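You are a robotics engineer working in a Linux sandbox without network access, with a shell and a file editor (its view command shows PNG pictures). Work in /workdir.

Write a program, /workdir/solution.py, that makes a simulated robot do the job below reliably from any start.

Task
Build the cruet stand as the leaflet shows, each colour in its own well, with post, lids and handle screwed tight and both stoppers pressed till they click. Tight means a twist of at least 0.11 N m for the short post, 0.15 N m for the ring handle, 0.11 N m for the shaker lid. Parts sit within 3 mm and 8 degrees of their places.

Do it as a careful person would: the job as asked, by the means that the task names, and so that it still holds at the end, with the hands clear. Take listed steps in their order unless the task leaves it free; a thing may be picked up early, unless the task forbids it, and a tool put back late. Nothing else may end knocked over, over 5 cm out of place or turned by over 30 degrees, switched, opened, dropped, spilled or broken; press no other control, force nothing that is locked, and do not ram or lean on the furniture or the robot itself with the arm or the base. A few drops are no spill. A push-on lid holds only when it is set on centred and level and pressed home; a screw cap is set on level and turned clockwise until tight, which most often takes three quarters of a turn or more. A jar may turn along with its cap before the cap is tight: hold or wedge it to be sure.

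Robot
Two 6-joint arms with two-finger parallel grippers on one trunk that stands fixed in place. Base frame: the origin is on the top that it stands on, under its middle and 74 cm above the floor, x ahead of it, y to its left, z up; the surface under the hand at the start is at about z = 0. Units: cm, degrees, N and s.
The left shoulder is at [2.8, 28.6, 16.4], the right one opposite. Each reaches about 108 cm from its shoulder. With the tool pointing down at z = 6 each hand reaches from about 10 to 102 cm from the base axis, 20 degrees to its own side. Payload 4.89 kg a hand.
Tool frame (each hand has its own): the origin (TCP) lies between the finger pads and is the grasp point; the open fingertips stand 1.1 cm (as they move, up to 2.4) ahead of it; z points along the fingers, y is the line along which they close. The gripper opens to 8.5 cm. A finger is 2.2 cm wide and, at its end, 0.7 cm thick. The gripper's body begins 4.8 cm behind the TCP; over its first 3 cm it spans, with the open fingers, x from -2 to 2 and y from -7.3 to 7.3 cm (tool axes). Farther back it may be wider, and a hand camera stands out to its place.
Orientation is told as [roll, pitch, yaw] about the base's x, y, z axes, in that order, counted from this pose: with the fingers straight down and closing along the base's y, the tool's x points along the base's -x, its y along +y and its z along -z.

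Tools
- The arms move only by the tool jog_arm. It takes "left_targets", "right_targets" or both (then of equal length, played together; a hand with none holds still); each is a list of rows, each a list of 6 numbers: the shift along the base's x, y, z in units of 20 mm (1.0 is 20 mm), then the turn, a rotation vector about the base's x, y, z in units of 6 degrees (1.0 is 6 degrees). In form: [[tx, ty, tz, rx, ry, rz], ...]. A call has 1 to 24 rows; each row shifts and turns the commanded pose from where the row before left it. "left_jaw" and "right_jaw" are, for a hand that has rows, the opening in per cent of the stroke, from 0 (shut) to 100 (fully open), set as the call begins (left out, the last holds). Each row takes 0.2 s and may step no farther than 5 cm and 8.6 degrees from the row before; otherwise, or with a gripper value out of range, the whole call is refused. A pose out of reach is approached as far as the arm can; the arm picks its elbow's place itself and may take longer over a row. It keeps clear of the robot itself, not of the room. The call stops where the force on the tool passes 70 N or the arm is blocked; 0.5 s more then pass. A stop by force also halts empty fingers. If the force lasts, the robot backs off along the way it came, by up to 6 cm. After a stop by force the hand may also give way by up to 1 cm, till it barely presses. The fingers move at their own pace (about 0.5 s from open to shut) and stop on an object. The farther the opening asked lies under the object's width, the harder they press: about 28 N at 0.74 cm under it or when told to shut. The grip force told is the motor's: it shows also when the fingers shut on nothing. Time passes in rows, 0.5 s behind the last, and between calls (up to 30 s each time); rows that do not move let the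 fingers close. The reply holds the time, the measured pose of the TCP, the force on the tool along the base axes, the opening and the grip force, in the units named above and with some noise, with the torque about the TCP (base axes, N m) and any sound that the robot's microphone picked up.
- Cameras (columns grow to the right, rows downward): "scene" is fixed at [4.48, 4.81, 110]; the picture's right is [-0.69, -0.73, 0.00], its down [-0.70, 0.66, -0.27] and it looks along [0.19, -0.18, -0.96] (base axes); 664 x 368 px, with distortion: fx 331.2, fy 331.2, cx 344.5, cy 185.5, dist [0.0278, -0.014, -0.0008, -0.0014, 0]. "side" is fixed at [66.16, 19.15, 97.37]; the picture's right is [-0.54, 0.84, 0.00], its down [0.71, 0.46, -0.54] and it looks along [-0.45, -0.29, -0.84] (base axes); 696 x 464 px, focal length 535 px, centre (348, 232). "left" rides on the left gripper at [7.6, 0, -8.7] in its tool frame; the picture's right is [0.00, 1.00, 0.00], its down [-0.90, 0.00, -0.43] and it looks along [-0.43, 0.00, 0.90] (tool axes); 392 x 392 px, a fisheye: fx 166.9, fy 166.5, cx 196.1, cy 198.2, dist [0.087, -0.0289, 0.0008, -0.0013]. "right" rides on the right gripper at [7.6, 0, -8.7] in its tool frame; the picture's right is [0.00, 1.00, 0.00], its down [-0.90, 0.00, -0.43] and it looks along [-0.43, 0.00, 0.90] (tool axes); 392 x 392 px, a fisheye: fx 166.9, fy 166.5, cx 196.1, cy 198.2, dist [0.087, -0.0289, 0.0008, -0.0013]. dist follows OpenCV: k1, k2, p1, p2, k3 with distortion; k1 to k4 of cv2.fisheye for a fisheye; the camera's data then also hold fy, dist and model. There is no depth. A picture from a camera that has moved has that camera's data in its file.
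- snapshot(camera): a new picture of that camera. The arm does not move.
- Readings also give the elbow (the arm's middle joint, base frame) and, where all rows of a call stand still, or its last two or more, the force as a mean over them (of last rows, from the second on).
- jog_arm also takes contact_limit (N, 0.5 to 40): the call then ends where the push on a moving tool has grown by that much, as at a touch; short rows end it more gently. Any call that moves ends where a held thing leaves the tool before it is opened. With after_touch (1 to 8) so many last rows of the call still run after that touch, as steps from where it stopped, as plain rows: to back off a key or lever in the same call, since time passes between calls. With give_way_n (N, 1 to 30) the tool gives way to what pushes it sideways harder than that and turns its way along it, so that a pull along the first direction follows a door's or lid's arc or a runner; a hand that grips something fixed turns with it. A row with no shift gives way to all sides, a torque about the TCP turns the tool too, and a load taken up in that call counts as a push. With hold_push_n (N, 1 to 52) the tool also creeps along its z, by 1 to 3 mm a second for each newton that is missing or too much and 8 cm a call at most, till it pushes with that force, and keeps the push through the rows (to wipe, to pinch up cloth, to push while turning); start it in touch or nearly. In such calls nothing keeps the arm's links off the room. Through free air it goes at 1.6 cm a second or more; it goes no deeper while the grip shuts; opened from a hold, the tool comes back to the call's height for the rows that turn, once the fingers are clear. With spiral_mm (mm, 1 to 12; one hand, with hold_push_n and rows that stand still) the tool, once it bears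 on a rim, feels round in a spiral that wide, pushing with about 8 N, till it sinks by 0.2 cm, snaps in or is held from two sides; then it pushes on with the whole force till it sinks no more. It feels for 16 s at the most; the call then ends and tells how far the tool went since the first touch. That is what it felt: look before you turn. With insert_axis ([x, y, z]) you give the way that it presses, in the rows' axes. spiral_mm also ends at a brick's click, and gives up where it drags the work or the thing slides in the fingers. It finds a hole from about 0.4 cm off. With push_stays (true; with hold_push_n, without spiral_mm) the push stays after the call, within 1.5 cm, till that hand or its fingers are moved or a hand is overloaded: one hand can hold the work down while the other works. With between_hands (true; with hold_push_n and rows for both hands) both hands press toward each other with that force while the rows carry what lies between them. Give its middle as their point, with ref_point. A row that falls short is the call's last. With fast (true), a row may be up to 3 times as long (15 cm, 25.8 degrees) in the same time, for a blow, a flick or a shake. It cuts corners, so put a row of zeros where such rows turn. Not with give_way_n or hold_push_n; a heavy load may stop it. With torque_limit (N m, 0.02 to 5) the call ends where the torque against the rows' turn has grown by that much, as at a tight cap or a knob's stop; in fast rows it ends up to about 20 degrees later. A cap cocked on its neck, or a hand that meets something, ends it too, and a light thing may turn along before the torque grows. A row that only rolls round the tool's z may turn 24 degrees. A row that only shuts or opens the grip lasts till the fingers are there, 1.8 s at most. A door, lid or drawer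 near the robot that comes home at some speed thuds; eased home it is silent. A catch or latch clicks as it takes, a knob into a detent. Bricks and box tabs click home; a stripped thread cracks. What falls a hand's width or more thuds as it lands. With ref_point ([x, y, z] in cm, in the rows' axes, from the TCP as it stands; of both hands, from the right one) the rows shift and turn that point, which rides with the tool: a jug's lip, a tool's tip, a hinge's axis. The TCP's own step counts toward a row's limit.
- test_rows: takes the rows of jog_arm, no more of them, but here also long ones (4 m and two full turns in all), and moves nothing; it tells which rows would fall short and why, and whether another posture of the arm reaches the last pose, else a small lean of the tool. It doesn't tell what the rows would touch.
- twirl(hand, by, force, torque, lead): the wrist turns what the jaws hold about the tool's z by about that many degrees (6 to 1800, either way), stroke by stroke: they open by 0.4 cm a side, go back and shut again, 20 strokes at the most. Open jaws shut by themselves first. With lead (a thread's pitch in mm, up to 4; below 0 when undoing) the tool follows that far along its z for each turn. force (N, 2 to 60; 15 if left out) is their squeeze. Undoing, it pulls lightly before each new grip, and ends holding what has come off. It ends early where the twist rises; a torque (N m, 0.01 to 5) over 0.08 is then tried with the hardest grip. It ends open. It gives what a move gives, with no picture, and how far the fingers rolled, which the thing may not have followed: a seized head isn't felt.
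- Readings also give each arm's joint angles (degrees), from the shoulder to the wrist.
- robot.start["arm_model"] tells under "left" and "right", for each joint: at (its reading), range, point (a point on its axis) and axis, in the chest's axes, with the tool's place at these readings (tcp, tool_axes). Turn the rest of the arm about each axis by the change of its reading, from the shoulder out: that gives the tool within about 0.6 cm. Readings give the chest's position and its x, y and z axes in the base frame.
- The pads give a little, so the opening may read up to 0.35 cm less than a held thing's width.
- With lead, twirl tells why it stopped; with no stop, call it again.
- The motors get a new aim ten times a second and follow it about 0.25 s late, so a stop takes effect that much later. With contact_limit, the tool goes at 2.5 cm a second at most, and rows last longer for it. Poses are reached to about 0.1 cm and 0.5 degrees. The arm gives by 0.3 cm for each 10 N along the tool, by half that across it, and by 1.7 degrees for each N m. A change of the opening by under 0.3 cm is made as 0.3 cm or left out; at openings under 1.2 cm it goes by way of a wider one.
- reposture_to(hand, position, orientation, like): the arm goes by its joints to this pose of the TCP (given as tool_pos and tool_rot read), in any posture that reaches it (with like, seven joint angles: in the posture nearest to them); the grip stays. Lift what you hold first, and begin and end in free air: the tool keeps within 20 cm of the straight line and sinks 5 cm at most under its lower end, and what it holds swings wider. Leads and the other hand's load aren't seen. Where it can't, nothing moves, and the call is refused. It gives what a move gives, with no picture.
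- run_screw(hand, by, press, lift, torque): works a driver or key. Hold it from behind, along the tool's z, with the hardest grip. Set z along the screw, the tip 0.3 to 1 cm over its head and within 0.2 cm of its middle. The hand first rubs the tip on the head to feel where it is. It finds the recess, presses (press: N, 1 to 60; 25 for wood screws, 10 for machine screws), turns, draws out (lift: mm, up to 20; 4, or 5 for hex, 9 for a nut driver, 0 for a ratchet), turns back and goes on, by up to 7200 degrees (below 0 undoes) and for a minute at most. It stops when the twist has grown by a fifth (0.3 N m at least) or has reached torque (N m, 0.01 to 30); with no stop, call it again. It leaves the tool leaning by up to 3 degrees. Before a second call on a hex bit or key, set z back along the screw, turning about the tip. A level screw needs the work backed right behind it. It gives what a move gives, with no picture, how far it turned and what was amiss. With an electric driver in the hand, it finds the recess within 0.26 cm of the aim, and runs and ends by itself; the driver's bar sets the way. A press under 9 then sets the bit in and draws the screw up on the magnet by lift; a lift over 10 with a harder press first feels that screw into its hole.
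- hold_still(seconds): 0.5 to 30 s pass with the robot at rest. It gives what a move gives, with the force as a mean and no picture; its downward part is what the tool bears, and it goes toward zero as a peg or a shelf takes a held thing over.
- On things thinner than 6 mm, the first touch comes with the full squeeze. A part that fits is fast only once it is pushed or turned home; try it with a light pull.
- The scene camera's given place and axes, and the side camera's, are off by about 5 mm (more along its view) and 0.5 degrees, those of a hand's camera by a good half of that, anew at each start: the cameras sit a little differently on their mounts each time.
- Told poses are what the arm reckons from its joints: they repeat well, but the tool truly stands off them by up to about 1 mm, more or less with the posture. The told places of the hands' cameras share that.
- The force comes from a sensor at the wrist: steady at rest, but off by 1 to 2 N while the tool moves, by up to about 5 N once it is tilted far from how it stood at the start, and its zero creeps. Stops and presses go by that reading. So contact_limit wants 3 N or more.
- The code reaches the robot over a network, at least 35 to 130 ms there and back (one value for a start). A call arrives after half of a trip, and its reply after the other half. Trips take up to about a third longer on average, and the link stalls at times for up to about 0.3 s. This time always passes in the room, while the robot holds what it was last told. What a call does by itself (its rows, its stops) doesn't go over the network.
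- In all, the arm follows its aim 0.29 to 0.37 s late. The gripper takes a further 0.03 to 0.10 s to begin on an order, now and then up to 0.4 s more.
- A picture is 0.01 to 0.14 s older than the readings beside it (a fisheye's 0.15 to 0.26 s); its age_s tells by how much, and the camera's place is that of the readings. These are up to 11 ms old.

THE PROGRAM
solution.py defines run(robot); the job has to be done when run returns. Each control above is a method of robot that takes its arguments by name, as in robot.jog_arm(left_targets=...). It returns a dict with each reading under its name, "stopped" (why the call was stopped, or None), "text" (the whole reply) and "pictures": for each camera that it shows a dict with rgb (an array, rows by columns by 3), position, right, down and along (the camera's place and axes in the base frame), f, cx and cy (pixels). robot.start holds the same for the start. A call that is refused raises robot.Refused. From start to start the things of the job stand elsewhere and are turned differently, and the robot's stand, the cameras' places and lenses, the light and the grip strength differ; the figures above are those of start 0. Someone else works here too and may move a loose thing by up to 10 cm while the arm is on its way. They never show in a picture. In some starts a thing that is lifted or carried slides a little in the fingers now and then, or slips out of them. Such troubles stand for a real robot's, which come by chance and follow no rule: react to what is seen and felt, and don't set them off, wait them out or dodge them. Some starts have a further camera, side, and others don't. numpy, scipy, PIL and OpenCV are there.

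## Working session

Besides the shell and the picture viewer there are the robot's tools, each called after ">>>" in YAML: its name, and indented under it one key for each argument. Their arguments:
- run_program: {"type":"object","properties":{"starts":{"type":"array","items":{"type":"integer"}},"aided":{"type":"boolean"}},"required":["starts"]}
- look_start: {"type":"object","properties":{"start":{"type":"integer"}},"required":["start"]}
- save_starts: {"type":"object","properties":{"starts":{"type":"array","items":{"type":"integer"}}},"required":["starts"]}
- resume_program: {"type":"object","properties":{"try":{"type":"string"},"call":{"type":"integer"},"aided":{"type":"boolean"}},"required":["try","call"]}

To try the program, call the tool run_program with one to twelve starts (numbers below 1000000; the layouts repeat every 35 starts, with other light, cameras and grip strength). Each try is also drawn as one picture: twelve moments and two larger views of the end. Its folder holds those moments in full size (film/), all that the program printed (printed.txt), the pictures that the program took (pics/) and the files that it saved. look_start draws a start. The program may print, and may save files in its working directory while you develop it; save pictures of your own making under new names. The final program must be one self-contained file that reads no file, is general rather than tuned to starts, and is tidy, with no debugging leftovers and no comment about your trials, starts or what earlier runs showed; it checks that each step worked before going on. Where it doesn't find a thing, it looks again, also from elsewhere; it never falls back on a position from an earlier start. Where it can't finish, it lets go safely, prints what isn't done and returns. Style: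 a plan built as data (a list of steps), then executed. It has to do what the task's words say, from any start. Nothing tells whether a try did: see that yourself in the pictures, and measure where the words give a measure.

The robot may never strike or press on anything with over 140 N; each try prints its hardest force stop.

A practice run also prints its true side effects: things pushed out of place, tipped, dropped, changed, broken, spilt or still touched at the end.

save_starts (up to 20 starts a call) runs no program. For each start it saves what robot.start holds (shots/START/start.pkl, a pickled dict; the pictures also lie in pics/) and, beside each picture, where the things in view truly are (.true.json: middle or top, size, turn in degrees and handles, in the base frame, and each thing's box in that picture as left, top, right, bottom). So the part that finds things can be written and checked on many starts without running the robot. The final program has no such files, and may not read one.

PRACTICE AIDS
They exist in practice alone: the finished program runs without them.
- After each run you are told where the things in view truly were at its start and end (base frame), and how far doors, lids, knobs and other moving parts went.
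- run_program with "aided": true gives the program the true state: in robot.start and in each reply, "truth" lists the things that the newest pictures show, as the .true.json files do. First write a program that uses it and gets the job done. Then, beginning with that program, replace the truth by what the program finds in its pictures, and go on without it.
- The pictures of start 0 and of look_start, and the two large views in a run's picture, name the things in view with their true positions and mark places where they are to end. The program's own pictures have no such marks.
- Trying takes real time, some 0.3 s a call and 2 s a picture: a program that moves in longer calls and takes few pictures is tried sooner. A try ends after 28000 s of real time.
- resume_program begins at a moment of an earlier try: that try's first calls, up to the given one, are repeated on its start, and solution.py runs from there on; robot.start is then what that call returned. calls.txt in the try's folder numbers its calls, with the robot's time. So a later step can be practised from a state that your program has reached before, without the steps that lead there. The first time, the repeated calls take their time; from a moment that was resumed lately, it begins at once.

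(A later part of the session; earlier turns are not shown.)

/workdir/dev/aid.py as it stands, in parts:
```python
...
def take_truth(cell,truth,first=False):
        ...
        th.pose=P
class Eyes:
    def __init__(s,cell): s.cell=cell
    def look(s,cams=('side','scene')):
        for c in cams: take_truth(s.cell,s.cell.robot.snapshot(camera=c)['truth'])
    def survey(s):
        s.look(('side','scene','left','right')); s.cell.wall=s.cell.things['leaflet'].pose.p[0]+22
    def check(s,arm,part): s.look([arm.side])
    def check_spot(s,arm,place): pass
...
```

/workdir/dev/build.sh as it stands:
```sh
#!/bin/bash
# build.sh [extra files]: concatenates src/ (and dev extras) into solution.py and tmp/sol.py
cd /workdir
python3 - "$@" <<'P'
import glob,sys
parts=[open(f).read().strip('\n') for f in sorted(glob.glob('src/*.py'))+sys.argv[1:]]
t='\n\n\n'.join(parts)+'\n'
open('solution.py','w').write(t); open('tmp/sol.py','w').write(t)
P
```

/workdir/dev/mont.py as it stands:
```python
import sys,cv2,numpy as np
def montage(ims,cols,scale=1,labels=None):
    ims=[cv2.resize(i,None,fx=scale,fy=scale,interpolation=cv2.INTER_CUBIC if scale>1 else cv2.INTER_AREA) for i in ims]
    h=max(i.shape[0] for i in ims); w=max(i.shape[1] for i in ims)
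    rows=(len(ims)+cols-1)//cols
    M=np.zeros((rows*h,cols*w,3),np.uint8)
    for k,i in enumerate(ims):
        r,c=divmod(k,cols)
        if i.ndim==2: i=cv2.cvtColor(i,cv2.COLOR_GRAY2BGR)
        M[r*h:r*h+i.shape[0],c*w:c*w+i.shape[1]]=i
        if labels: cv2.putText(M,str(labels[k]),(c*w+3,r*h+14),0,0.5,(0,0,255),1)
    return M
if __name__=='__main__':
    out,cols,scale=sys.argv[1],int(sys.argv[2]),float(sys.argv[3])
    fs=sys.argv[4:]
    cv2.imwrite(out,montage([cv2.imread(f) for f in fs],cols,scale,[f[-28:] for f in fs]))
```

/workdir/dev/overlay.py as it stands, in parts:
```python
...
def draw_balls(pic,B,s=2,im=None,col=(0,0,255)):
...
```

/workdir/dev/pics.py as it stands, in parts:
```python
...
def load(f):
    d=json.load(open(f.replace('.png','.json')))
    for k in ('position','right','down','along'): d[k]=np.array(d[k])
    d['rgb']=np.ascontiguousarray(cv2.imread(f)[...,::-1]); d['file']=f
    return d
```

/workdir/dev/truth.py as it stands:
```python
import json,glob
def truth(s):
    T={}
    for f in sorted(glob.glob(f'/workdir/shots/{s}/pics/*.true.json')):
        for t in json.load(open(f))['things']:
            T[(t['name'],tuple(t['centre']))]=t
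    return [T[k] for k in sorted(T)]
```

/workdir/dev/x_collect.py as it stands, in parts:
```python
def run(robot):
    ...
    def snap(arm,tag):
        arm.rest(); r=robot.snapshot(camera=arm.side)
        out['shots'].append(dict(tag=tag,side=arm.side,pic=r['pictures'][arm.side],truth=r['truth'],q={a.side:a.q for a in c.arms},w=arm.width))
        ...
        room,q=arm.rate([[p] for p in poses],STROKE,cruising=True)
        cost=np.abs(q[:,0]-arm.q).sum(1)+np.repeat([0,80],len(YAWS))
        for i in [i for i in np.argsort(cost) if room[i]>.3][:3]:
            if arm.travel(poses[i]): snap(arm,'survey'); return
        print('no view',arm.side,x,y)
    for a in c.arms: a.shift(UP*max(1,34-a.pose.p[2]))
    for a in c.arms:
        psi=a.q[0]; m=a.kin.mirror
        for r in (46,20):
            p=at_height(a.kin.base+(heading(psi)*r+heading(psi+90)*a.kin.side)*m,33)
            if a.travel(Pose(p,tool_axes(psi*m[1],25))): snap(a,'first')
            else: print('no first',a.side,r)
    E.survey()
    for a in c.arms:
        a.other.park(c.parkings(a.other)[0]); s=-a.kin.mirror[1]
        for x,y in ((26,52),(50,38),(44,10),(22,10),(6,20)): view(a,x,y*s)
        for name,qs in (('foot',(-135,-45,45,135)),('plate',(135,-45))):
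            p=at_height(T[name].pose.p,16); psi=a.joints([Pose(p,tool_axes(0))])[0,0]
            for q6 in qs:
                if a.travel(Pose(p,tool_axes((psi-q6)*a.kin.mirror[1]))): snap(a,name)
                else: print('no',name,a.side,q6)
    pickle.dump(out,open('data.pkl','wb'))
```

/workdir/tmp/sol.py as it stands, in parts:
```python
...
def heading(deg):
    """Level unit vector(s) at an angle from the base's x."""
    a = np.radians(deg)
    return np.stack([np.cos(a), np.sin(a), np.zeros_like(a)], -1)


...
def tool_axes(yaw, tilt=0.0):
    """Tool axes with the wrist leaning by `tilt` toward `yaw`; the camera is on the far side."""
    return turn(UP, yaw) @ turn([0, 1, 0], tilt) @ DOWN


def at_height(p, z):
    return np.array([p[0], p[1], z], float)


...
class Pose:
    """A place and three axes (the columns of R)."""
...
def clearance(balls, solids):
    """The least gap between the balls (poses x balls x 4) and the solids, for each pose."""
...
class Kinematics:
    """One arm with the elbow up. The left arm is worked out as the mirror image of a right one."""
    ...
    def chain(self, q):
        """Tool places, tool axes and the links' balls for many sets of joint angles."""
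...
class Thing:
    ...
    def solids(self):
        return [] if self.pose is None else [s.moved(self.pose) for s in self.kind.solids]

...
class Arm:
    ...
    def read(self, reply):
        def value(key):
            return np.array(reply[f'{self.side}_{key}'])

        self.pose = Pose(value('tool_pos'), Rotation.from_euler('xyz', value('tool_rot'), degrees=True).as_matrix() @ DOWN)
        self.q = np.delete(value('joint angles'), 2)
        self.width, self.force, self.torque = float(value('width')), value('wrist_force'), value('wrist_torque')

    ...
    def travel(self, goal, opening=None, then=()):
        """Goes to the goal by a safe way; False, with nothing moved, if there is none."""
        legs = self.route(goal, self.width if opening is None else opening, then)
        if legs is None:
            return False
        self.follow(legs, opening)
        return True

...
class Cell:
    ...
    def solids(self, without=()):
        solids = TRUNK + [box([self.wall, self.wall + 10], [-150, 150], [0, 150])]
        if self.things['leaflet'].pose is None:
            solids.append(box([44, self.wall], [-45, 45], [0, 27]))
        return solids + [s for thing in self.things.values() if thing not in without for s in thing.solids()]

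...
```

View /workdir/start0/pics/000_side.png

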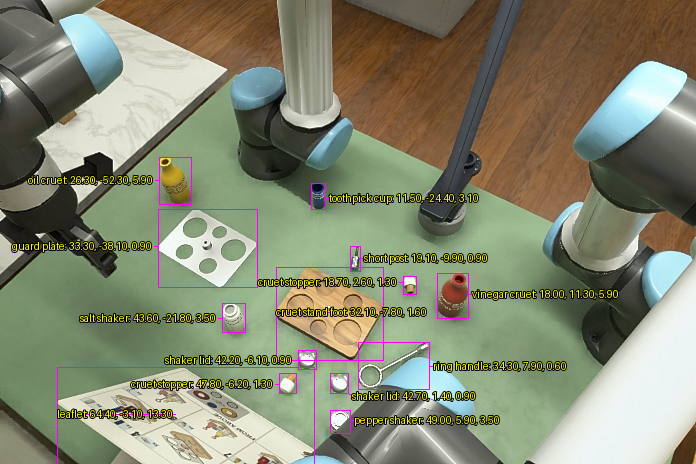

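```bash
cd /workdir && python3 - <<'P'
import sys,pickle,numpy as np
sys.path.insert(0,'dev')
from truth import truth
for a in (0,1,2,3,4):
    A,B=truth(a),truth(a+35)
    print(a,[(t['centre'],u['centre']) for t,u in zip(A,B)][:2],len(A),len(B))
    S=[pickle.load(open(f'shots/{s}/start.pkl','rb')) for s in (a,a+35)]
    print('  ',[ (s['left_tool_pos'],s['right_tool_pos'],s['chest position'],list(s['pictures'])) for s in S])
for s in range(35):
    S=pickle.load(open(f'shots/{s}/start.pkl','rb')); T=truth(s)
    l=[t for t in T if t['name']=='leaflet']
    print(s,S['left_tool_pos'],S['right_tool_pos'],S['left_joint angles'][0],S['right_joint angles'][0],len(T),l[0]['centre'] if l else None, 'side' in S['pictures'])
P
```

```text
0 [([32.1, -7.8, 1.6], [32.1, -7.8, 1.6]), ([18.7, 2.6, 1.3], [18.7, 2.6, 1.3])] 15 15
   [([64.27, 14.38, 25.35], [54.64, -31.57, 34.78], [-0.01, 0.01, 16.4], ['scene', 'right', 'left', 'side']), ([55.74, 6.43, 30.2], [64.31, -42.07, 25.59], [-0.0, -0.0, 16.41], ['scene', 'right', 'left', 'side'])]
1 [([38.4, 2.7, 1.6], [38.4, 2.7, 1.6]), ([21.6, 32.2, 1.3], [21.6, 32.2, 1.3])] 15 15
   [([61.62, 16.49, 28.94], [53.69, -25.59, 28.07], [0.01, -0.02, 16.39], ['scene', 'right', 'left', 'side']), ([65.78, 27.52, 30.12], [57.86, -36.69, 34.78], [0.0, -0.02, 16.42], ['scene', 'right', 'left', 'side'])]
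2 [([22.8, -5.0, 1.6], [22.8, -5.0, 1.6]), ([44.7, 3.4, 1.3], [44.7, 3.4, 1.3])] 15 15
   [([54.71, 12.29, 31.65], [49.9, -40.01, 26.21], [0.0, -0.0, 16.4], ['scene', 'right', 'left', 'side']), ([62.81, 9.78, 26.33], [57.11, -48.26, 30.71], [-0.02, -0.0, 16.39], ['scene', 'right', 'left', 'side'])]
3 [([45.6, 1.7, 1.6], [45.6, 1.7, 1.6]), ([30.9, 30.4, 1.3], [30.9, 30.4, 1.3])] 15 15
   [([52.04, 20.98, 30.24], [60.64, -36.82, 33.96], [-0.01, -0.0, 16.39], ['scene', 'right', 'left', 'side']), ([56.76, 20.64, 34.7], [49.1, -27.12, 32.41], [-0.0, -0.0, 16.42], ['scene', 'right', 'left', 'side'])]
4 [([35.0, -5.5, 1.6], [35.0, -5.5, 1.6]), ([18.1, 13.4, 1.3], [18.1, 13.4, 1.3])] 15 15
   [([61.43, 15.38, 26.39], [65.34, -28.19, 26.43], [0.01, 0.0, 16.41], ['scene', 'right', 'left', 'side']), ([55.62, 7.42, 29.2], [65.32, -28.22, 27.2], [0.01, -0.0, 16.4], ['scene', 'right', 'left', 'side'])]
0 [64.27, 14.38, 25.35] [54.64, -31.57, 34.78] 13.3 -3.5 15 [64.4, -3.1, 13.3] True
1 [61.62, 16.49, 28.94] [53.69, -25.59, 28.07] 12.0 3.6 15 [68.9, -0.5, 13.3] True
2 [54.71, 12.29, 31.65] [49.9, -40.01, 26.21] 17.8 -15.1 15 [70.8, -0.7, 13.3] True
3 [52.04, 20.98, 30.24] [60.64, -36.82, 33.96] 9.2 -8.7 15 [68.8, 7.1, 13.3] True
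4 [61.43, 15.38, 26.39] [65.34, -28.19, 26.43] 13.1 0.4 15 [69.0, -4.9, 13.3] True
5 [61.08, 18.19, 32.0] [63.92, -27.77, 27.64] 10.5 0.8 15 [69.5, -8.0, 13.3] True
6 [46.53, 39.58, 31.88] [55.29, -9.58, 26.26] -15.9 20.2 15 [54.4, 14.0, 13.3] True
7 [58.98, 49.12, 24.72] [55.44, -8.57, 32.19] -22.2 21.1 15 [65.2, 0.9, 13.3] True
8 [42.93, 20.21, 27.76] [65.34, -28.2, 27.18] 12.3 0.4 15 [68.7, 6.1, 13.3] True
9 [58.35, 51.6, 34.78] [55.95, -4.09, 34.28] -25.0 24.9 15 [66.1, 2.2, 13.3] True
10 [46.91, 42.34, 30.64] [55.98, -3.72, 32.51] -19.6 25.2 15 [70.8, 13.5, 13.3] True
11 [63.74, 20.2, 29.4] [58.48, -32.97, 26.41] 8.1 -4.8 15 [60.8, -1.1, 13.3] True
12 [49.77, 37.07, 24.9] [58.6, -14.12, 29.76] -11.3 14.9 15 [68.3, 2.9, 13.3] True
13 [51.86, 21.34, 28.54] [58.31, -25.57, 34.44] 8.8 3.3 15 [68.5, 0.9, 13.3] True
14 [54.18, 14.63, 30.54] [64.52, -35.13, 28.18] 15.6 -6.4 15 [64.7, -4.4, 13.3] True
15 [66.16, 25.94, 24.53] [69.15, -35.92, 26.87] 2.5 -6.6 15 [65.7, 9.3, 13.3] True
16 [56.25, 44.59, 25.99] [54.53, -12.88, 31.14] -18.4 17.2 15 [65.4, 13.6, 13.3] True
17 [57.11, 29.73, 30.81] [57.87, -23.09, 29.51] -1.1 6.0 15 [70.2, 20.6, 13.3] True
18 [50.93, 23.46, 25.83] [53.81, -15.72, 30.31] 6.4 14.6 15 [69.3, -1.2, 13.3] True
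19 [62.49, 49.4, 32.88] [47.47, -1.02, 33.95] -21.1 31.4 15 [69.3, 21.4, 13.3] True
20 [59.53, 11.78, 27.5] [52.72, -45.15, 31.41] 16.8 -20.5 15 [69.8, -13.8, 13.3] True
21 [58.12, 34.78, 28.69] [53.54, -16.74, 28.95] -6.9 13.6 15 [63.6, -1.5, 13.3] True
22 [32.35, 74.53, 33.88] [47.44, 1.53, 32.06] -69.7 33.5 16 [62.1, 13.1, 13.3] True
23 [52.13, 20.78, 31.06] [54.64, -25.34, 30.21] 9.4 3.8 15 [69.4, -7.1, 13.3] True
24 [58.63, 51.63, 27.82] [55.86, -4.97, 24.71] -24.9 24.1 15 [69.6, 10.4, 13.3] True
25 [53.27, 28.55, 24.44] [59.93, -22.04, 31.09] 0.1 6.8 15 [67.6, 13.4, 13.3] True
26 [51.46, 39.85, 28.07] [55.58, -7.88, 33.24] -14.4 21.7 15 [69.4, 14.2, 13.3] True
27 [54.2, 14.43, 31.3] [65.34, -28.18, 27.23] 15.8 0.4 15 [71.8, 5.4, 13.3] True
28 [65.74, 34.17, 31.71] [54.7, -12.48, 28.37] -5.4 17.6 15 [70.1, -2.6, 13.3] True
29 [50.51, 54.27, 29.83] [56.02, -3.31, 33.36] -32.3 25.5 15 [70.1, 7.4, 13.3] True
30 [54.23, 53.95, 31.55] [55.3, -9.58, 33.52] -29.6 20.2 15 [70.4, 4.4, 13.3] True
31 [51.8, 37.73, 28.13] [55.45, -8.53, 27.37] -11.6 21.1 15 [63.2, 2.8, 13.3] True
32 [55.11, 10.3, 30.74] [58.66, -46.26, 34.59] 19.6 -19.3 15 [71.8, 2.1, 13.3] True
33 [49.53, 49.02, 32.69] [55.81, -5.65, 29.77] -26.8 23.6 15 [69.4, 10.0, 13.3] True
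34 [54.07, 15.03, 29.51] [48.81, -27.66, 33.31] 15.2 1.2 15 [71.2, -17.0, 13.3] True
```

```bash
cd /workdir && python3 - <<'P'
s=open('dev/aid.py').read()
s=s.replace("""    def survey(s):
        s.look(('side','scene','left','right')); s.cell.wall""","""    def survey(s):
        take_truth(s.cell,layout_truth(s.cell.robot.start['truth'])[1])
        s.look(('side','scene','left','right')); s.cell.wall""")
s=s.replace("class Eyes:","""def layout_truth(seen):
    import sys; sys.path.insert(0,'/workdir/dev')
    from truth import truth
    def match(k): 
        C=[tuple(t['centre']) for t in truth(k)]
        return sum(tuple(t['centre']) in C for t in seen)
    k=max(range(35),key=match); return k,truth(k)
class Eyes:""")
open('dev/aid.py','w').write(s)
s=open('dev/x_collect.py').read()
s=s.replace("""        for r in (46,20):
            p=at_height(a.kin.base+(heading(psi)*r+heading(psi+90)*a.kin.side)*m,33)
            if a.travel(Pose(p,tool_axes(psi*m[1],25))): snap(a,'first')""","""        for r,t in ((42,5),(20,25)):
            p=at_height(a.kin.base+(heading(psi)*r+heading(psi+90)*a.kin.side)*m,33)
            if a.travel(Pose(p,tool_axes(psi*m[1],t))): snap(a,'first')""")
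s=s.replace("    E.survey()\n","    E.survey(); out['layout']=layout_truth(robot.start['truth'])[0]\n")
open('dev/x_collect.py','w').write(s)
P
dev/build.sh dev/aid.py dev/x_collect.py
```

```text
(no output)
```

>>> run_program:
  starts: [57]
  aided: true

```text
start 57: the program ran to its end; ended at 133 s after 117 calls; force stops 0; side effects: none; picture: runs/029_start57/film.png
truly, at the start (base frame, cm): cruet stand foot middle [32.5, 7.9, 1.6], turned 81.0 degrees; guard plate middle [41.2, -30.4, 0.9], turned 30.0 degrees; oil cruet middle [38.3, -19.2, 2.5], turned 96.0 degrees; vinegar cruet middle [44.8, 20.8, 5.9], turned -164.0 degrees; salt shaker middle [40.2, -10.3, 1.7], turned -47.0 degrees; pepper shaker middle [5.7, 29.6, 3.5], turned -170.0 degrees; toothpick cup middle [15.3, 5.7, 3.1], turned 58.0 degrees; short post middle [22.3, 36.1, 0.9], turned -171.0 degrees; ring handle middle [21.9, 28.5, 0.6], turned -134.0 degrees; shaker lid middle [26.5, -7.1, 0.9], turned 112.0 degrees; shaker lid middle [34.4, 51.2, 0.9], turned 78.0 degrees; cruet stopper middle [14.9, 30.4, 1.3], turned 116.0 degrees; cruet stopper middle [25.7, 41.6, 1.3], turned -102.0 degrees; leaflet middle [62.1, 13.1, 13.3], turned -81.0 degrees; filter rod middle [17.6, 103.5, 7.5], turned -90.0 degrees
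truly, at the end (base frame, cm): cruet stand foot middle [32.5, 7.9, 1.6], turned 81.0 degrees; guard plate middle [41.2, -30.4, 0.9], turned 30.0 degrees; oil cruet middle [38.3, -19.2, 2.5], turned 96.0 degrees; vinegar cruet middle [44.8, 20.8, 5.9], turned -164.0 degrees; salt shaker middle [40.2, -10.3, 1.7], turned -47.0 degrees; pepper shaker middle [5.7, 29.6, 3.5], turned -170.0 degrees; toothpick cup middle [15.3, 5.7, 3.1], turned 58.0 degrees; short post middle [22.3, 36.1, 0.9], turned -171.0 degrees; ring handle middle [21.9, 28.5, 0.6], turned -134.0 degrees; shaker lid middle [26.5, -7.1, 0.9], turned 112.0 degrees; shaker lid middle [34.4, 51.2, 0.9], turned 78.0 degrees; cruet stopper middle [14.9, 30.4, 1.3], turned 116.0 degrees; cruet stopper middle [25.7, 41.6, 1.3], turned -102.0 degrees
```

```bash
cd /workdir && cat runs/029_start57/printed.txt; cat > dev/show_data.py <<'P'
import sys,pickle; sys.path[:0]=['/workdir/tmp','/workdir/dev']
import cv2,numpy as np
from mont import montage
D=pickle.load(open(sys.argv[1]+'/data.pkl','rb')); tags=sys.argv[2].split(',')
S=[s for s in D['shots'] if s['tag'] in tags]
cv2.imwrite('/workdir/tmp/m.png',montage([np.ascontiguousarray(s['pic']['rgb'][...,::-1]) for s in S],int(sys.argv[3]),float(sys.argv[4]),[s['tag']+s['side'][0] for s in S]))
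P
python3 dev/show_data.py runs/029_start57 first,survey 4 1
```

```text
(no output)
```

View /workdir/tmp/m.png

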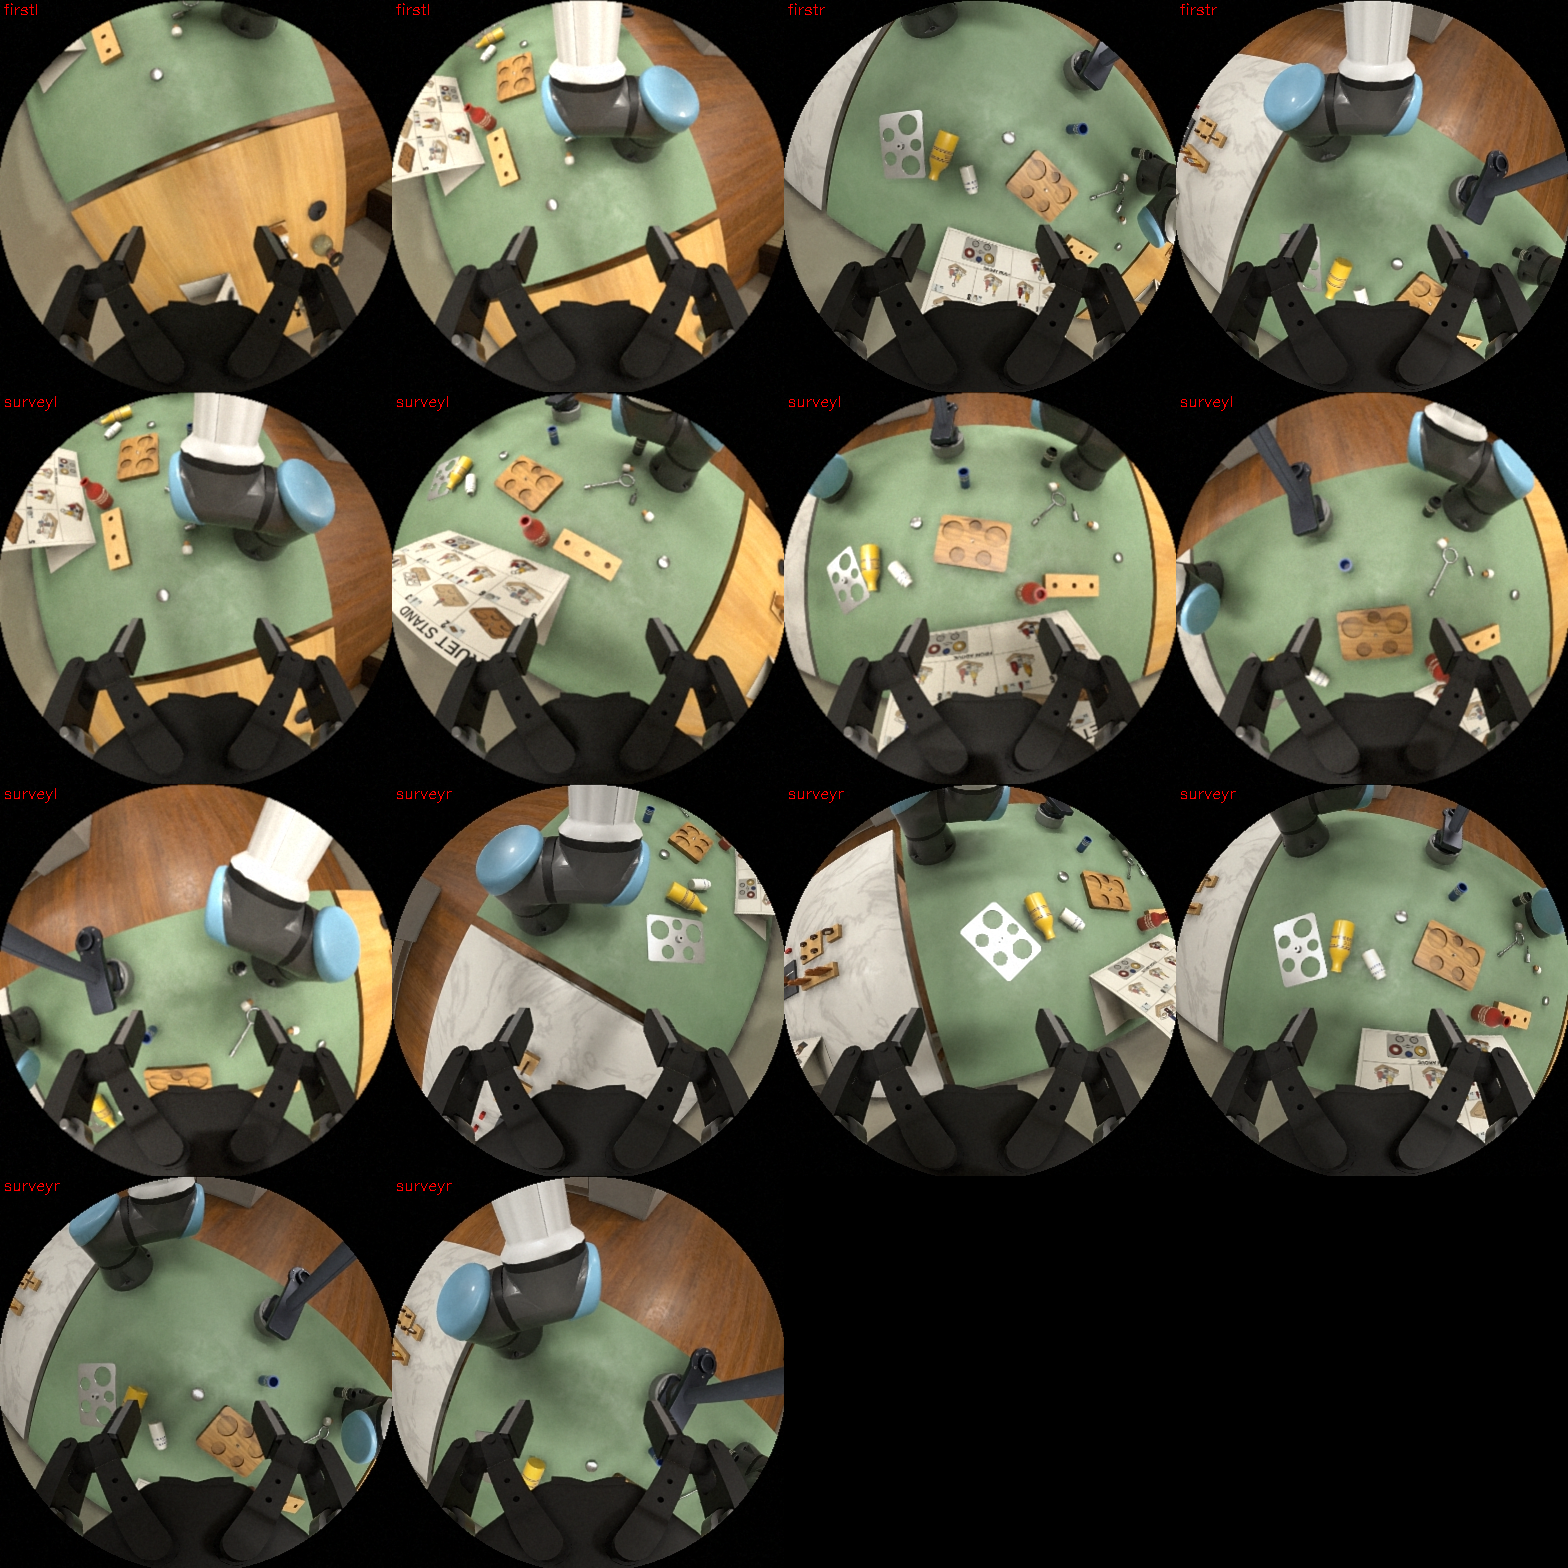

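>>> run_program:
  starts: [36,37,39,45,66,43]
  aided: true

```text
start 36: the program ran to its end; ended at 126 s after 117 calls; force stops 0; side effects: none; picture: runs/030_start36/film.png
truly, at the start (base frame, cm): cruet stand foot middle [38.4, 2.7, 1.6], turned 112.0 degrees; guard plate middle [49.1, -25.8, 0.9], turned -97.0 degrees; oil cruet middle [19.4, -20.9, 2.5], turned -62.0 degrees; vinegar cruet middle [39.4, 37.3, 5.9], turned 160.0 degrees; salt shaker middle [46.0, -39.7, 3.5], turned -66.0 degrees; pepper shaker middle [28.2, 23.0, 3.5], turned 134.0 degrees; toothpick cup middle [36.5, -19.3, 3.1], turned -113.0 degrees; short post middle [20.3, -16.9, 0.9], turned 102.0 degrees; ring handle middle [14.1, 16.7, 0.6], turned 8.0 degrees; shaker lid middle [19.5, -40.3, 0.9], turned -77.0 degrees; shaker lid middle [47.1, 35.7, 0.9], turned -179.0 degrees; cruet stopper middle [21.6, 32.2, 1.3], turned -135.0 degrees; cruet stopper middle [25.0, 2.0, 1.3], turned -180.0 degrees; parts block middle [48.0, 23.5, 1.2], turned -90.0 degrees; leaflet middle [68.9, -0.5, 13.3], turned -90.0 degrees
truly, at the end (base frame, cm): cruet stand foot middle [38.4, 2.7, 1.6], turned 112.0 degrees; guard plate middle [49.1, -25.8, 0.9], turned -97.0 degrees; oil cruet middle [19.4, -20.9, 2.5], turned -62.0 degrees; vinegar cruet middle [39.4, 37.3, 5.9], turned 160.0 degrees; salt shaker middle [46.0, -39.7, 3.5], turned -66.0 degrees; pepper shaker middle [28.2, 23.0, 3.5], turned 134.0 degrees; toothpick cup middle [36.5, -19.3, 3.1], turned -113.0 degrees; short post middle [20.3, -16.9, 0.9], turned 102.0 degrees; ring handle middle [14.1, 16.7, 0.6], turned 8.0 degrees; shaker lid middle [19.5, -40.3, 0.9], turned -77.0 degrees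; shaker lid middle [47.1, 35.7, 0.9], turned -179.0 degrees; cruet stopper middle [21.6, 32.2, 1.3], turned -135.0 degrees; cruet stopper middle [25.0, 2.0, 1.3], turned -180.0 degrees; leaflet middle [68.9, -0.5, 13.3], turned -90.0 degrees

start 37: the program ran to its end; ended at 130 s after 116 calls; force stops 0; side effects: none; picture: runs/030_start37/film.png
truly, at the start (base frame, cm): cruet stand foot middle [22.8, -5.0, 1.6], turned 121.0 degrees; guard plate middle [47.9, -14.5, 0.9], turned -98.0 degrees; oil cruet middle [22.4, -30.4, 5.9], turned 117.0 degrees; vinegar cruet middle [37.3, 22.7, 5.9], turned 136.0 degrees; salt shaker middle [36.0, -27.8, 3.5], turned -171.0 degrees; pepper shaker middle [28.8, 21.3, 3.5], turned 154.0 degrees; toothpick cup middle [26.2, -37.1, 3.1], turned 20.0 degrees; short post middle [36.0, -16.7, 0.9], turned 7.0 degrees; ring handle middle [51.4, 6.1, 0.6], turned 173.0 degrees; shaker lid middle [44.9, -35.6, 0.9], turned -69.0 degrees; shaker lid middle [11.3, 27.0, 0.9], turned -179.0 degrees; cruet stopper middle [44.7, 3.4, 1.3], turned -105.0 degrees; cruet stopper middle [51.7, 10.8, 1.3], turned -3.0 degrees; leaflet middle [70.8, -0.7, 13.3], turned -92.0 degrees; parts block middle [48.0, 23.5, 1.2], turned -90.0 degrees
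truly, at the end (base frame, cm): cruet stand foot middle [22.8, -5.0, 1.6], turned 121.0 degrees; guard plate middle [47.9, -14.5, 0.9], turned -98.0 degrees; oil cruet middle [22.4, -30.4, 5.9], turned 117.0 degrees; vinegar cruet middle [37.3, 22.7, 5.9], turned 136.0 degrees; salt shaker middle [36.0, -27.8, 3.5], turned -171.0 degrees; pepper shaker middle [28.8, 21.3, 3.5], turned 154.0 degrees; toothpick cup middle [26.2, -37.1, 3.1], turned 20.0 degrees; short post middle [36.0, -16.7, 0.9], turned 7.0 degrees; ring handle middle [51.4, 6.1, 0.6], turned 173.0 degrees; shaker lid middle [44.9, -35.6, 0.9], turned -69.0 degrees; shaker lid middle [11.3, 27.0, 0.9], turned -179.0 degrees; cruet stopper middle [44.7, 3.4, 1.3], turned -105.0 degrees; cruet stopper middle [51.7, 10.8, 1.3], turned -3.0 degrees; leaflet middle [70.8, -0.7, 13.3], turned -92.0 degrees; parts block middle [48.0, 23.5, 1.2], turned -90.0 degrees

start 39: the program ran to its end; ended at 133 s after 117 calls; force stops 0; side effects: none; picture: runs/030_start39/film.png
truly, at the start (base frame, cm): cruet stand foot middle [35.0, -5.5, 1.6], turned -90.0 degrees; guard plate middle [48.0, -34.0, 0.9], turned -114.0 degrees; oil cruet middle [17.3, -47.1, 5.9], turned 102.0 degrees; vinegar cruet middle [23.1, 32.5, 5.9], turned 20.0 degrees; salt shaker middle [41.5, -18.7, 3.5], turned -111.0 degrees; pepper shaker middle [46.8, 33.9, 3.5], turned 100.0 degrees; toothpick cup middle [27.0, -52.0, 3.1], turned 9.0 degrees; short post middle [28.8, 5.7, 0.9], turned -170.0 degrees; ring handle middle [49.8, -7.1, 0.6], turned -40.0 degrees; shaker lid middle [31.5, -21.1, 0.9], turned -77.0 degrees; shaker lid middle [36.1, 14.2, 0.9], turned -58.0 degrees; cruet stopper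 middle [18.1, 13.4, 1.3], turned -51.0 degrees; cruet stopper middle [45.0, 2.3, 1.3], turned 148.0 degrees; leaflet middle [69.0, -4.9, 13.3], turned -89.0 degrees; parts block middle [48.0, 18.5, 1.2], turned -90.0 degrees
truly, at the end (base frame, cm): cruet stand foot middle [35.0, -5.5, 1.6], turned -90.0 degrees; guard plate middle [48.0, -34.0, 0.9], turned -114.0 degrees; oil cruet middle [17.3, -47.1, 5.9], turned 102.0 degrees; vinegar cruet middle [23.1, 32.5, 5.9], turned 20.0 degrees; salt shaker middle [41.5, -18.7, 3.5], turned -111.0 degrees; pepper shaker middle [46.8, 33.9, 3.5], turned 100.0 degrees; toothpick cup middle [27.0, -52.0, 3.1], turned 9.0 degrees; short post middle [28.8, 5.7, 0.9], turned -170.0 degrees; ring handle middle [49.8, -7.1, 0.6], turned -40.0 degrees; shaker lid middle [31.5, -21.1, 0.9], turned -77.0 degrees; shaker lid middle [36.1, 14.2, 0.9], turned -58.0 degrees; cruet stopper middle [18.1, 13.4, 1.3], turned -51.0 degrees; cruet stopper middle [45.0, 2.3, 1.3], turned 148.0 degrees; leaflet middle [69.0, -4.9, 13.3], turned -89.0 degrees

start 45: the program ran to its end; ended at 132 s after 116 calls; force stops 0; side effects: none; picture: runs/030_start45/film.png
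truly, at the start (base frame, cm): cruet stand foot middle [37.4, 12.7, 1.6], turned 157.0 degrees; guard plate middle [58.1, -18.3, 0.9], turned -92.0 degrees; oil cruet middle [22.3, -30.8, 2.5], turned -97.0 degrees; vinegar cruet middle [26.2, 36.2, 5.9], turned -162.0 degrees; salt shaker middle [40.4, -16.5, 3.5], turned 95.0 degrees; pepper shaker middle [21.8, 4.0, 3.5], turned -159.0 degrees; toothpick cup middle [45.8, -20.5, 3.1], turned 73.0 degrees; short post middle [35.4, 31.4, 0.9], turned 150.0 degrees; ring handle middle [55.1, 35.0, 0.6], turned -171.0 degrees; shaker lid middle [20.9, -7.6, 0.9], turned -7.0 degrees; shaker lid middle [41.7, 30.6, 0.9], turned 96.0 degrees; cruet stopper middle [21.8, 28.5, 1.3], turned 2.0 degrees; cruet stopper middle [20.6, 16.2, 1.3], turned 176.0 degrees; parts block middle [48.0, 33.5, 1.2], turned -90.0 degrees; leaflet middle [70.8, 13.5, 13.3], turned -89.0 degrees
truly, at the end (base frame, cm): cruet stand foot middle [37.4, 12.7, 1.6], turned 157.0 degrees; guard plate middle [58.1, -18.3, 0.9], turned -92.0 degrees; oil cruet middle [22.3, -30.8, 2.5], turned -97.0 degrees; vinegar cruet middle [26.2, 36.2, 5.9], turned -162.0 degrees; salt shaker middle [40.4, -16.5, 3.5], turned 95.0 degrees; pepper shaker middle [21.8, 4.0, 3.5], turned -159.0 degrees; toothpick cup middle [45.8, -20.5, 3.1], turned 73.0 degrees; short post middle [35.4, 31.4, 0.9], turned 150.0 degrees; ring handle middle [55.1, 35.0, 0.6], turned -171.0 degrees; shaker lid middle [20.9, -7.6, 0.9], turned -7.0 degrees; shaker lid middle [41.7, 30.6, 0.9], turned 96.0 degrees; cruet stopper middle [21.8, 28.5, 1.3], turned 2.0 degrees; cruet stopper middle [20.6, 16.2, 1.3], turned 176.0 degrees; leaflet middle [70.8, 13.5, 13.3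], turned -89.0 degrees

start 66: the program ran to its end; ended at 130 s after 116 calls; force stops 0; side effects: none; picture: runs/030_start66/film.png
truly, at the start (base frame, cm): cruet stand foot middle [29.3, 5.1, 1.6], turned -89.0 degrees; guard plate middle [38.4, -16.2, 0.9], turned 137.0 degrees; oil cruet middle [21.8, -32.8, 5.9], turned -118.0 degrees; vinegar cruet middle [35.9, 28.7, 5.9], turned 84.0 degrees; salt shaker middle [32.6, -31.2, 3.5], turned -16.0 degrees; pepper shaker middle [12.2, 7.2, 3.5], turned -58.0 degrees; toothpick cup middle [18.5, 0.2, 3.1], turned -136.0 degrees; short post middle [40.2, 6.2, 0.9], turned -55.0 degrees; ring handle middle [53.9, 35.6, 0.6], turned -15.0 degrees; shaker lid middle [9.0, -28.8, 0.9], turned 180.0 degrees; shaker lid middle [18.7, 12.5, 0.9], turned 78.0 degrees; cruet stopper middle [13.5, 30.3, 1.3], turned -29.0 degrees; cruet stopper middle [19.2, 38.2, 1.3], turned 112.0 degrees; parts block middle [43.0, 28.5, 1.2], turned -90.0 degrees; leaflet middle [63.2, 2.8, 13.3], turned -86.0 degrees
truly, at the end (base frame, cm): cruet stand foot middle [29.3, 5.1, 1.6], turned -89.0 degrees; guard plate middle [38.4, -16.2, 0.9], turned 137.0 degrees; oil cruet middle [21.9, -32.9, 5.9], turned -118.0 degrees; vinegar cruet middle [35.9, 28.7, 5.9], turned 84.0 degrees; salt shaker middle [32.6, -31.2, 3.5], turned -16.0 degrees; pepper shaker middle [12.2, 7.2, 3.5], turned -58.0 degrees; toothpick cup middle [18.5, 0.2, 3.1], turned -136.0 degrees; short post middle [40.2, 6.2, 0.9], turned -55.0 degrees; ring handle middle [53.9, 35.6, 0.6], turned -15.0 degrees; shaker lid middle [9.0, -28.8, 0.9], turned 180.0 degrees; shaker lid middle [18.7, 12.5, 0.9], turned 78.0 degrees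; cruet stopper middle [13.5, 30.3, 1.3], turned -29.0 degrees; cruet stopper middle [19.2, 38.2, 1.3], turned 112.0 degrees; leaflet middle [63.2, 2.8, 13.3], turned -86.0 degrees

start 43: the program ran to its end; ended at 125 s after 112 calls; force stops 0; side effects: cruet vinegar is still touched; picture: runs/030_start43/film.png
truly, at the start (base frame, cm): cruet stand foot middle [37.0, -0.5, 1.6], turned -84.0 degrees; guard plate middle [58.7, -27.0, 0.9], turned 3.0 degrees; oil cruet middle [22.8, -21.4, 5.9], turned -99.0 degrees; vinegar cruet middle [13.6, 25.1, 5.9], turned -166.0 degrees; salt shaker middle [22.1, -5.8, 3.5], turned -112.0 degrees; pepper shaker middle [19.5, 16.3, 3.5], turned -54.0 degrees; toothpick cup middle [53.5, -1.8, 3.1], turned 17.0 degrees; short post middle [24.4, 29.1, 0.9], turned 33.0 degrees; ring handle middle [34.4, 16.7, 0.6], turned 116.0 degrees; shaker lid middle [18.3, -35.7, 0.9], turned -68.0 degrees; shaker lid middle [36.4, 26.4, 0.9], turned 54.0 degrees; cruet stopper middle [57.3, 32.8, 1.3], turned 53.0 degrees; cruet stopper middle [41.1, 33.4, 1.3], turned 100.0 degrees; parts block middle [48.0, 23.5, 1.2], turned -90.0 degrees; leaflet middle [68.7, 6.1, 13.3], turned -90.0 degrees
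truly, at the end (base frame, cm): cruet stand foot middle [37.0, -0.5, 1.6], turned -84.0 degrees; guard plate middle [58.7, -27.0, 0.9], turned 3.0 degrees; oil cruet middle [22.8, -21.4, 5.9], turned -99.0 degrees; vinegar cruet middle [13.8, 25.0, 5.9], turned -166.0 degrees; salt shaker middle [22.1, -5.8, 3.5], turned -112.0 degrees; pepper shaker middle [19.5, 16.3, 3.5], turned -54.0 degrees; toothpick cup middle [53.5, -1.8, 3.1], turned 17.0 degrees; short post middle [24.4, 29.1, 0.9], turned 33.0 degrees; ring handle middle [34.4, 16.7, 0.6], turned 116.0 degrees; shaker lid middle [18.3, -35.7, 0.9], turned -68.0 degrees; shaker lid middle [36.4, 26.4, 0.9], turned 54.0 degrees; cruet stopper middle [57.3, 32.8, 1.3], turned 53.0 degrees; cruet stopper middle [41.1, 33.4, 1.3], turned 100.0 degrees; leaflet middle [68.7, 6.1, 13.3], turned -90.0 degrees
no view left 26 52.0
```

```bash
cd /workdir && python3 - <<'P'
import sys,pickle; sys.path[:0]=['tmp','dev']
from sol import *
for run,side,c in (('030_start43','left',[13.6,25.1]),('030_start66','right',[21.8,-32.8])):
    D=pickle.load(open(f'runs/{run}/data.pkl','rb')); S=D['start']
    K=Kinematics(S['arm_model'][side],np.array(S['chest position']))
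    th=Thing('oil'); th.pose=Pose([*c,0])
    print(run,K.base,np.hypot(*(np.array(c)-K.base[:2])))
    for s in D['shots']:
        q=s['q'][side]; B=K.chain(q[None])[2]
        t=[t['centre'] for t in s['truth'] if 'cruet' in t['name'] and np.hypot(*(np.array(t['centre'][:2])-c))<1]
        d=(np.array([*c,0])-K.base)*K.mirror; psi=np.radians(q[0])
        print(s['tag'],s['side'],q[:2].round(1),'gap',clearance(B,th.solids()).round(2),'out,lat',round(d[0]*np.cos(psi)+d[1]*np.sin(psi),1),round(-d[0]*np.sin(psi)+d[1]*np.cos(psi),1),t)
P
```

```text
030_start43 [ 6.   42.01 16.39] 18.539366224334636
first left [18.7 -6.8] gap [6.25] out,lat 12.6 13.6 [[13.6, 25.1, 5.9]]
first left [ 18.7 -24.8] gap [6.25] out,lat 12.6 13.6 [[13.6, 25.1, 5.9]]
first right [ 18.7 -24.8] gap [6.25] out,lat 12.6 13.6 [[13.6, 25.1, 5.9]]
first right [ 18.7 -24.8] gap [6.25] out,lat 12.6 13.6 [[13.6, 25.1, 5.9]]
survey left [-2.8  8.9] gap [1.25] out,lat 6.8 17.3 [[13.9, 25.0, 6.0]]
survey left [34.6 15.4] gap [9.25] out,lat 15.9 9.6 [[13.6, 25.1, 5.9]]
survey left [54.4 -2.9] gap [10.] out,lat 18.2 3.7 [[13.6, 25.1, 5.9]]
survey left [ 73.2 -22.3] gap [10.] out,lat 18.4 -2.4 [[13.6, 25.1, 5.9]]
foot left [39.2  8.1] gap [9.9] out,lat 16.6 8.3 [[13.6, 25.1, 5.9]]
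foot left [39.2  8.2] gap [9.9] out,lat 16.6 8.3 [[13.6, 25.1, 5.9]]
foot left [39.2  8.2] gap [9.9] out,lat 16.6 8.3 [[13.6, 25.1, 5.9]]
foot left [39.1  8.2] gap [9.89] out,lat 16.6 8.3 [[13.6, 25.1, 5.9]]
plate left [43.9 59.5] gap [8.23] out,lat 17.2 6.9 [[13.6, 25.1, 5.9]]
plate left [43.9 59.3] gap [8.27] out,lat 17.2 6.9 [[13.6, 25.1, 5.9]]
survey right [  0.  -24.9] gap [1.84] out,lat 7.6 16.9 [[13.8, 25.1, 5.9]]
survey right [  0.  -24.9] gap [1.84] out,lat 7.6 16.9 [[13.8, 25.0, 5.9]]
survey right [  0.  -24.9] gap [1.84] out,lat 7.6 16.9 [[13.8, 25.0, 5.9]]
survey right [  0. -25.] gap [1.84] out,lat 7.6 16.9 [[13.8, 25.0, 5.9]]
survey right [  0. -25.] gap [1.84] out,lat 7.6 16.9 [[13.8, 25.0, 5.9]]
foot right [  0. -25.] gap [1.84] out,lat 7.6 16.9 [[13.8, 25.0, 5.9]]
foot right [  0. -25.] gap [1.84] out,lat 7.6 16.9 [[13.8, 25.0, 5.9]]
foot right [  0. -25.] gap [1.84] out,lat 7.6 16.9 [[13.8, 25.0, 5.9]]
foot right [  0. -25.] gap [1.84] out,lat 7.6 16.9 [[13.8, 25.0, 5.9]]
plate right [  0.  -24.9] gap [1.84] out,lat 7.6 16.9 [[13.8, 25.0, 5.9]]
plate right [  0. -25.] gap [1.84] out,lat 7.6 16.9 [[13.8, 25.0, 5.9]]
030_start66 [  6.01 -42.02  16.39] 18.284761414905038
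first left [31.4 10.3] gap [10.] out,lat 18.3 -0.4 [[21.8, -32.8, 5.9]]
first left [31.4 10.2] gap [10.] out,lat 18.3 -0.4 [[21.8, -32.8, 5.9]]
first right [31.2 -6.9] gap [10.] out,lat 18.3 -0.3 [[21.8, -32.8, 5.9]]
first right [ 31.5 -24.8] gap [10.] out,lat 18.3 -0.4 [[21.8, -32.8, 5.9]]
survey left [-35.1 -24.8] gap [1.82] out,lat 7.6 16.6 [[22.0, -32.9, 6.0]]
survey left [-35.1 -24.8] gap [1.82] out,lat 7.6 16.6 [[22.0, -32.9, 6.0]]
survey left [-35.1 -24.8] gap [1.82] out,lat 7.6 16.6 [[22.0, -32.9, 6.0]]
survey left [-35.1 -24.9] gap [1.82] out,lat 7.6 16.6 [[22.0, -32.9, 6.0]]
survey left [-35.1 -24.9] gap [1.82] out,lat 7.6 16.6 [[22.0, -32.9, 6.0]]
foot left [-35.1 -24.8] gap [1.82] out,lat 7.6 16.6 [[22.0, -32.9, 5.9]]
foot left [-35.1 -24.8] gap [1.82] out,lat 7.6 16.6 [[22.0, -32.9, 5.9]]
foot left [-35.1 -24.8] gap [1.82] out,lat 7.6 16.6 [[22.0, -32.9, 5.9]]
foot left [-35.1 -24.8] gap [1.82] out,lat 7.6 16.6 [[22.0, -32.9, 5.9]]
plate left [-35.1 -24.8] gap [1.82] out,lat 7.6 16.6 [[22.0, -32.9, 5.9]]
plate left [-35.1 -24.8] gap [1.82] out,lat 7.6 16.6 [[22.0, -32.9, 5.9]]
survey right [-34.6 -25. ] gap [1.93] out,lat 7.8 16.6 [[22.0, -32.9, 5.9]]
survey right [0.1 6.7] gap [9.18] out,lat 15.8 9.2 [[21.9, -32.9, 5.9]]
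survey right [37.  12.4] gap [10.] out,lat 18.2 -2.1 [[21.9, -32.9, 5.9]]
survey right [57.8 -5.2] gap [10.] out,lat 16.2 -8.4 [[21.9, -32.9, 5.9]]
survey right [ 78.1 -23.7] gap [10.] out,lat 12.3 -13.5 [[21.9, -32.9, 5.9]]
foot right [48.9  8. ] gap [10.] out,lat 17.3 -5.8 [[21.9, -32.9, 5.9]]
foot right [48.8  8.2] gap [10.] out,lat 17.3 -5.8 [[21.9, -32.9, 5.9]]
foot right [48.9  8.3] gap [10.] out,lat 17.3 -5.8 [[21.9, -32.9, 5.9]]
foot right [48.9  8.3] gap [10.] out,lat 17.3 -5.8 [[21.9, -32.9, 5.9]]
plate right [19.7 -7.5] gap [10.] out,lat 18.0 3.4 [[21.9, -32.9, 5.9]]
plate right [19.6 -7.7] gap [10.] out,lat 18.0 3.4 [[21.9, -32.9, 5.9]]
```

```bash
cd /workdir && python3 - <<'P'
import sys,pickle; sys.path[:0]=['tmp','dev']
from overlay import *
ims=[]
for run,side,idx in (('030_start43','left',[1,4,7,16,17]),('030_start66','right',[3,6,14,15])):
    D=pickle.load(open(f'runs/{run}/data.pkl','rb')); S=D['start']
    K=Kinematics(S['arm_model'][side],np.array(S['chest position']))
    for i in idx:
        s=D['shots'][i]; B=K.chain(s['q'][side][None])[2][0]
        im=draw_balls(s['pic'],B[:6],2)
        ims.append(im[:400,:])
cv2.imwrite('tmp/m.png',montage([ims[i] for i in (0,1,2,3,5,7)],2))
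P
```

```text
(no output)
```

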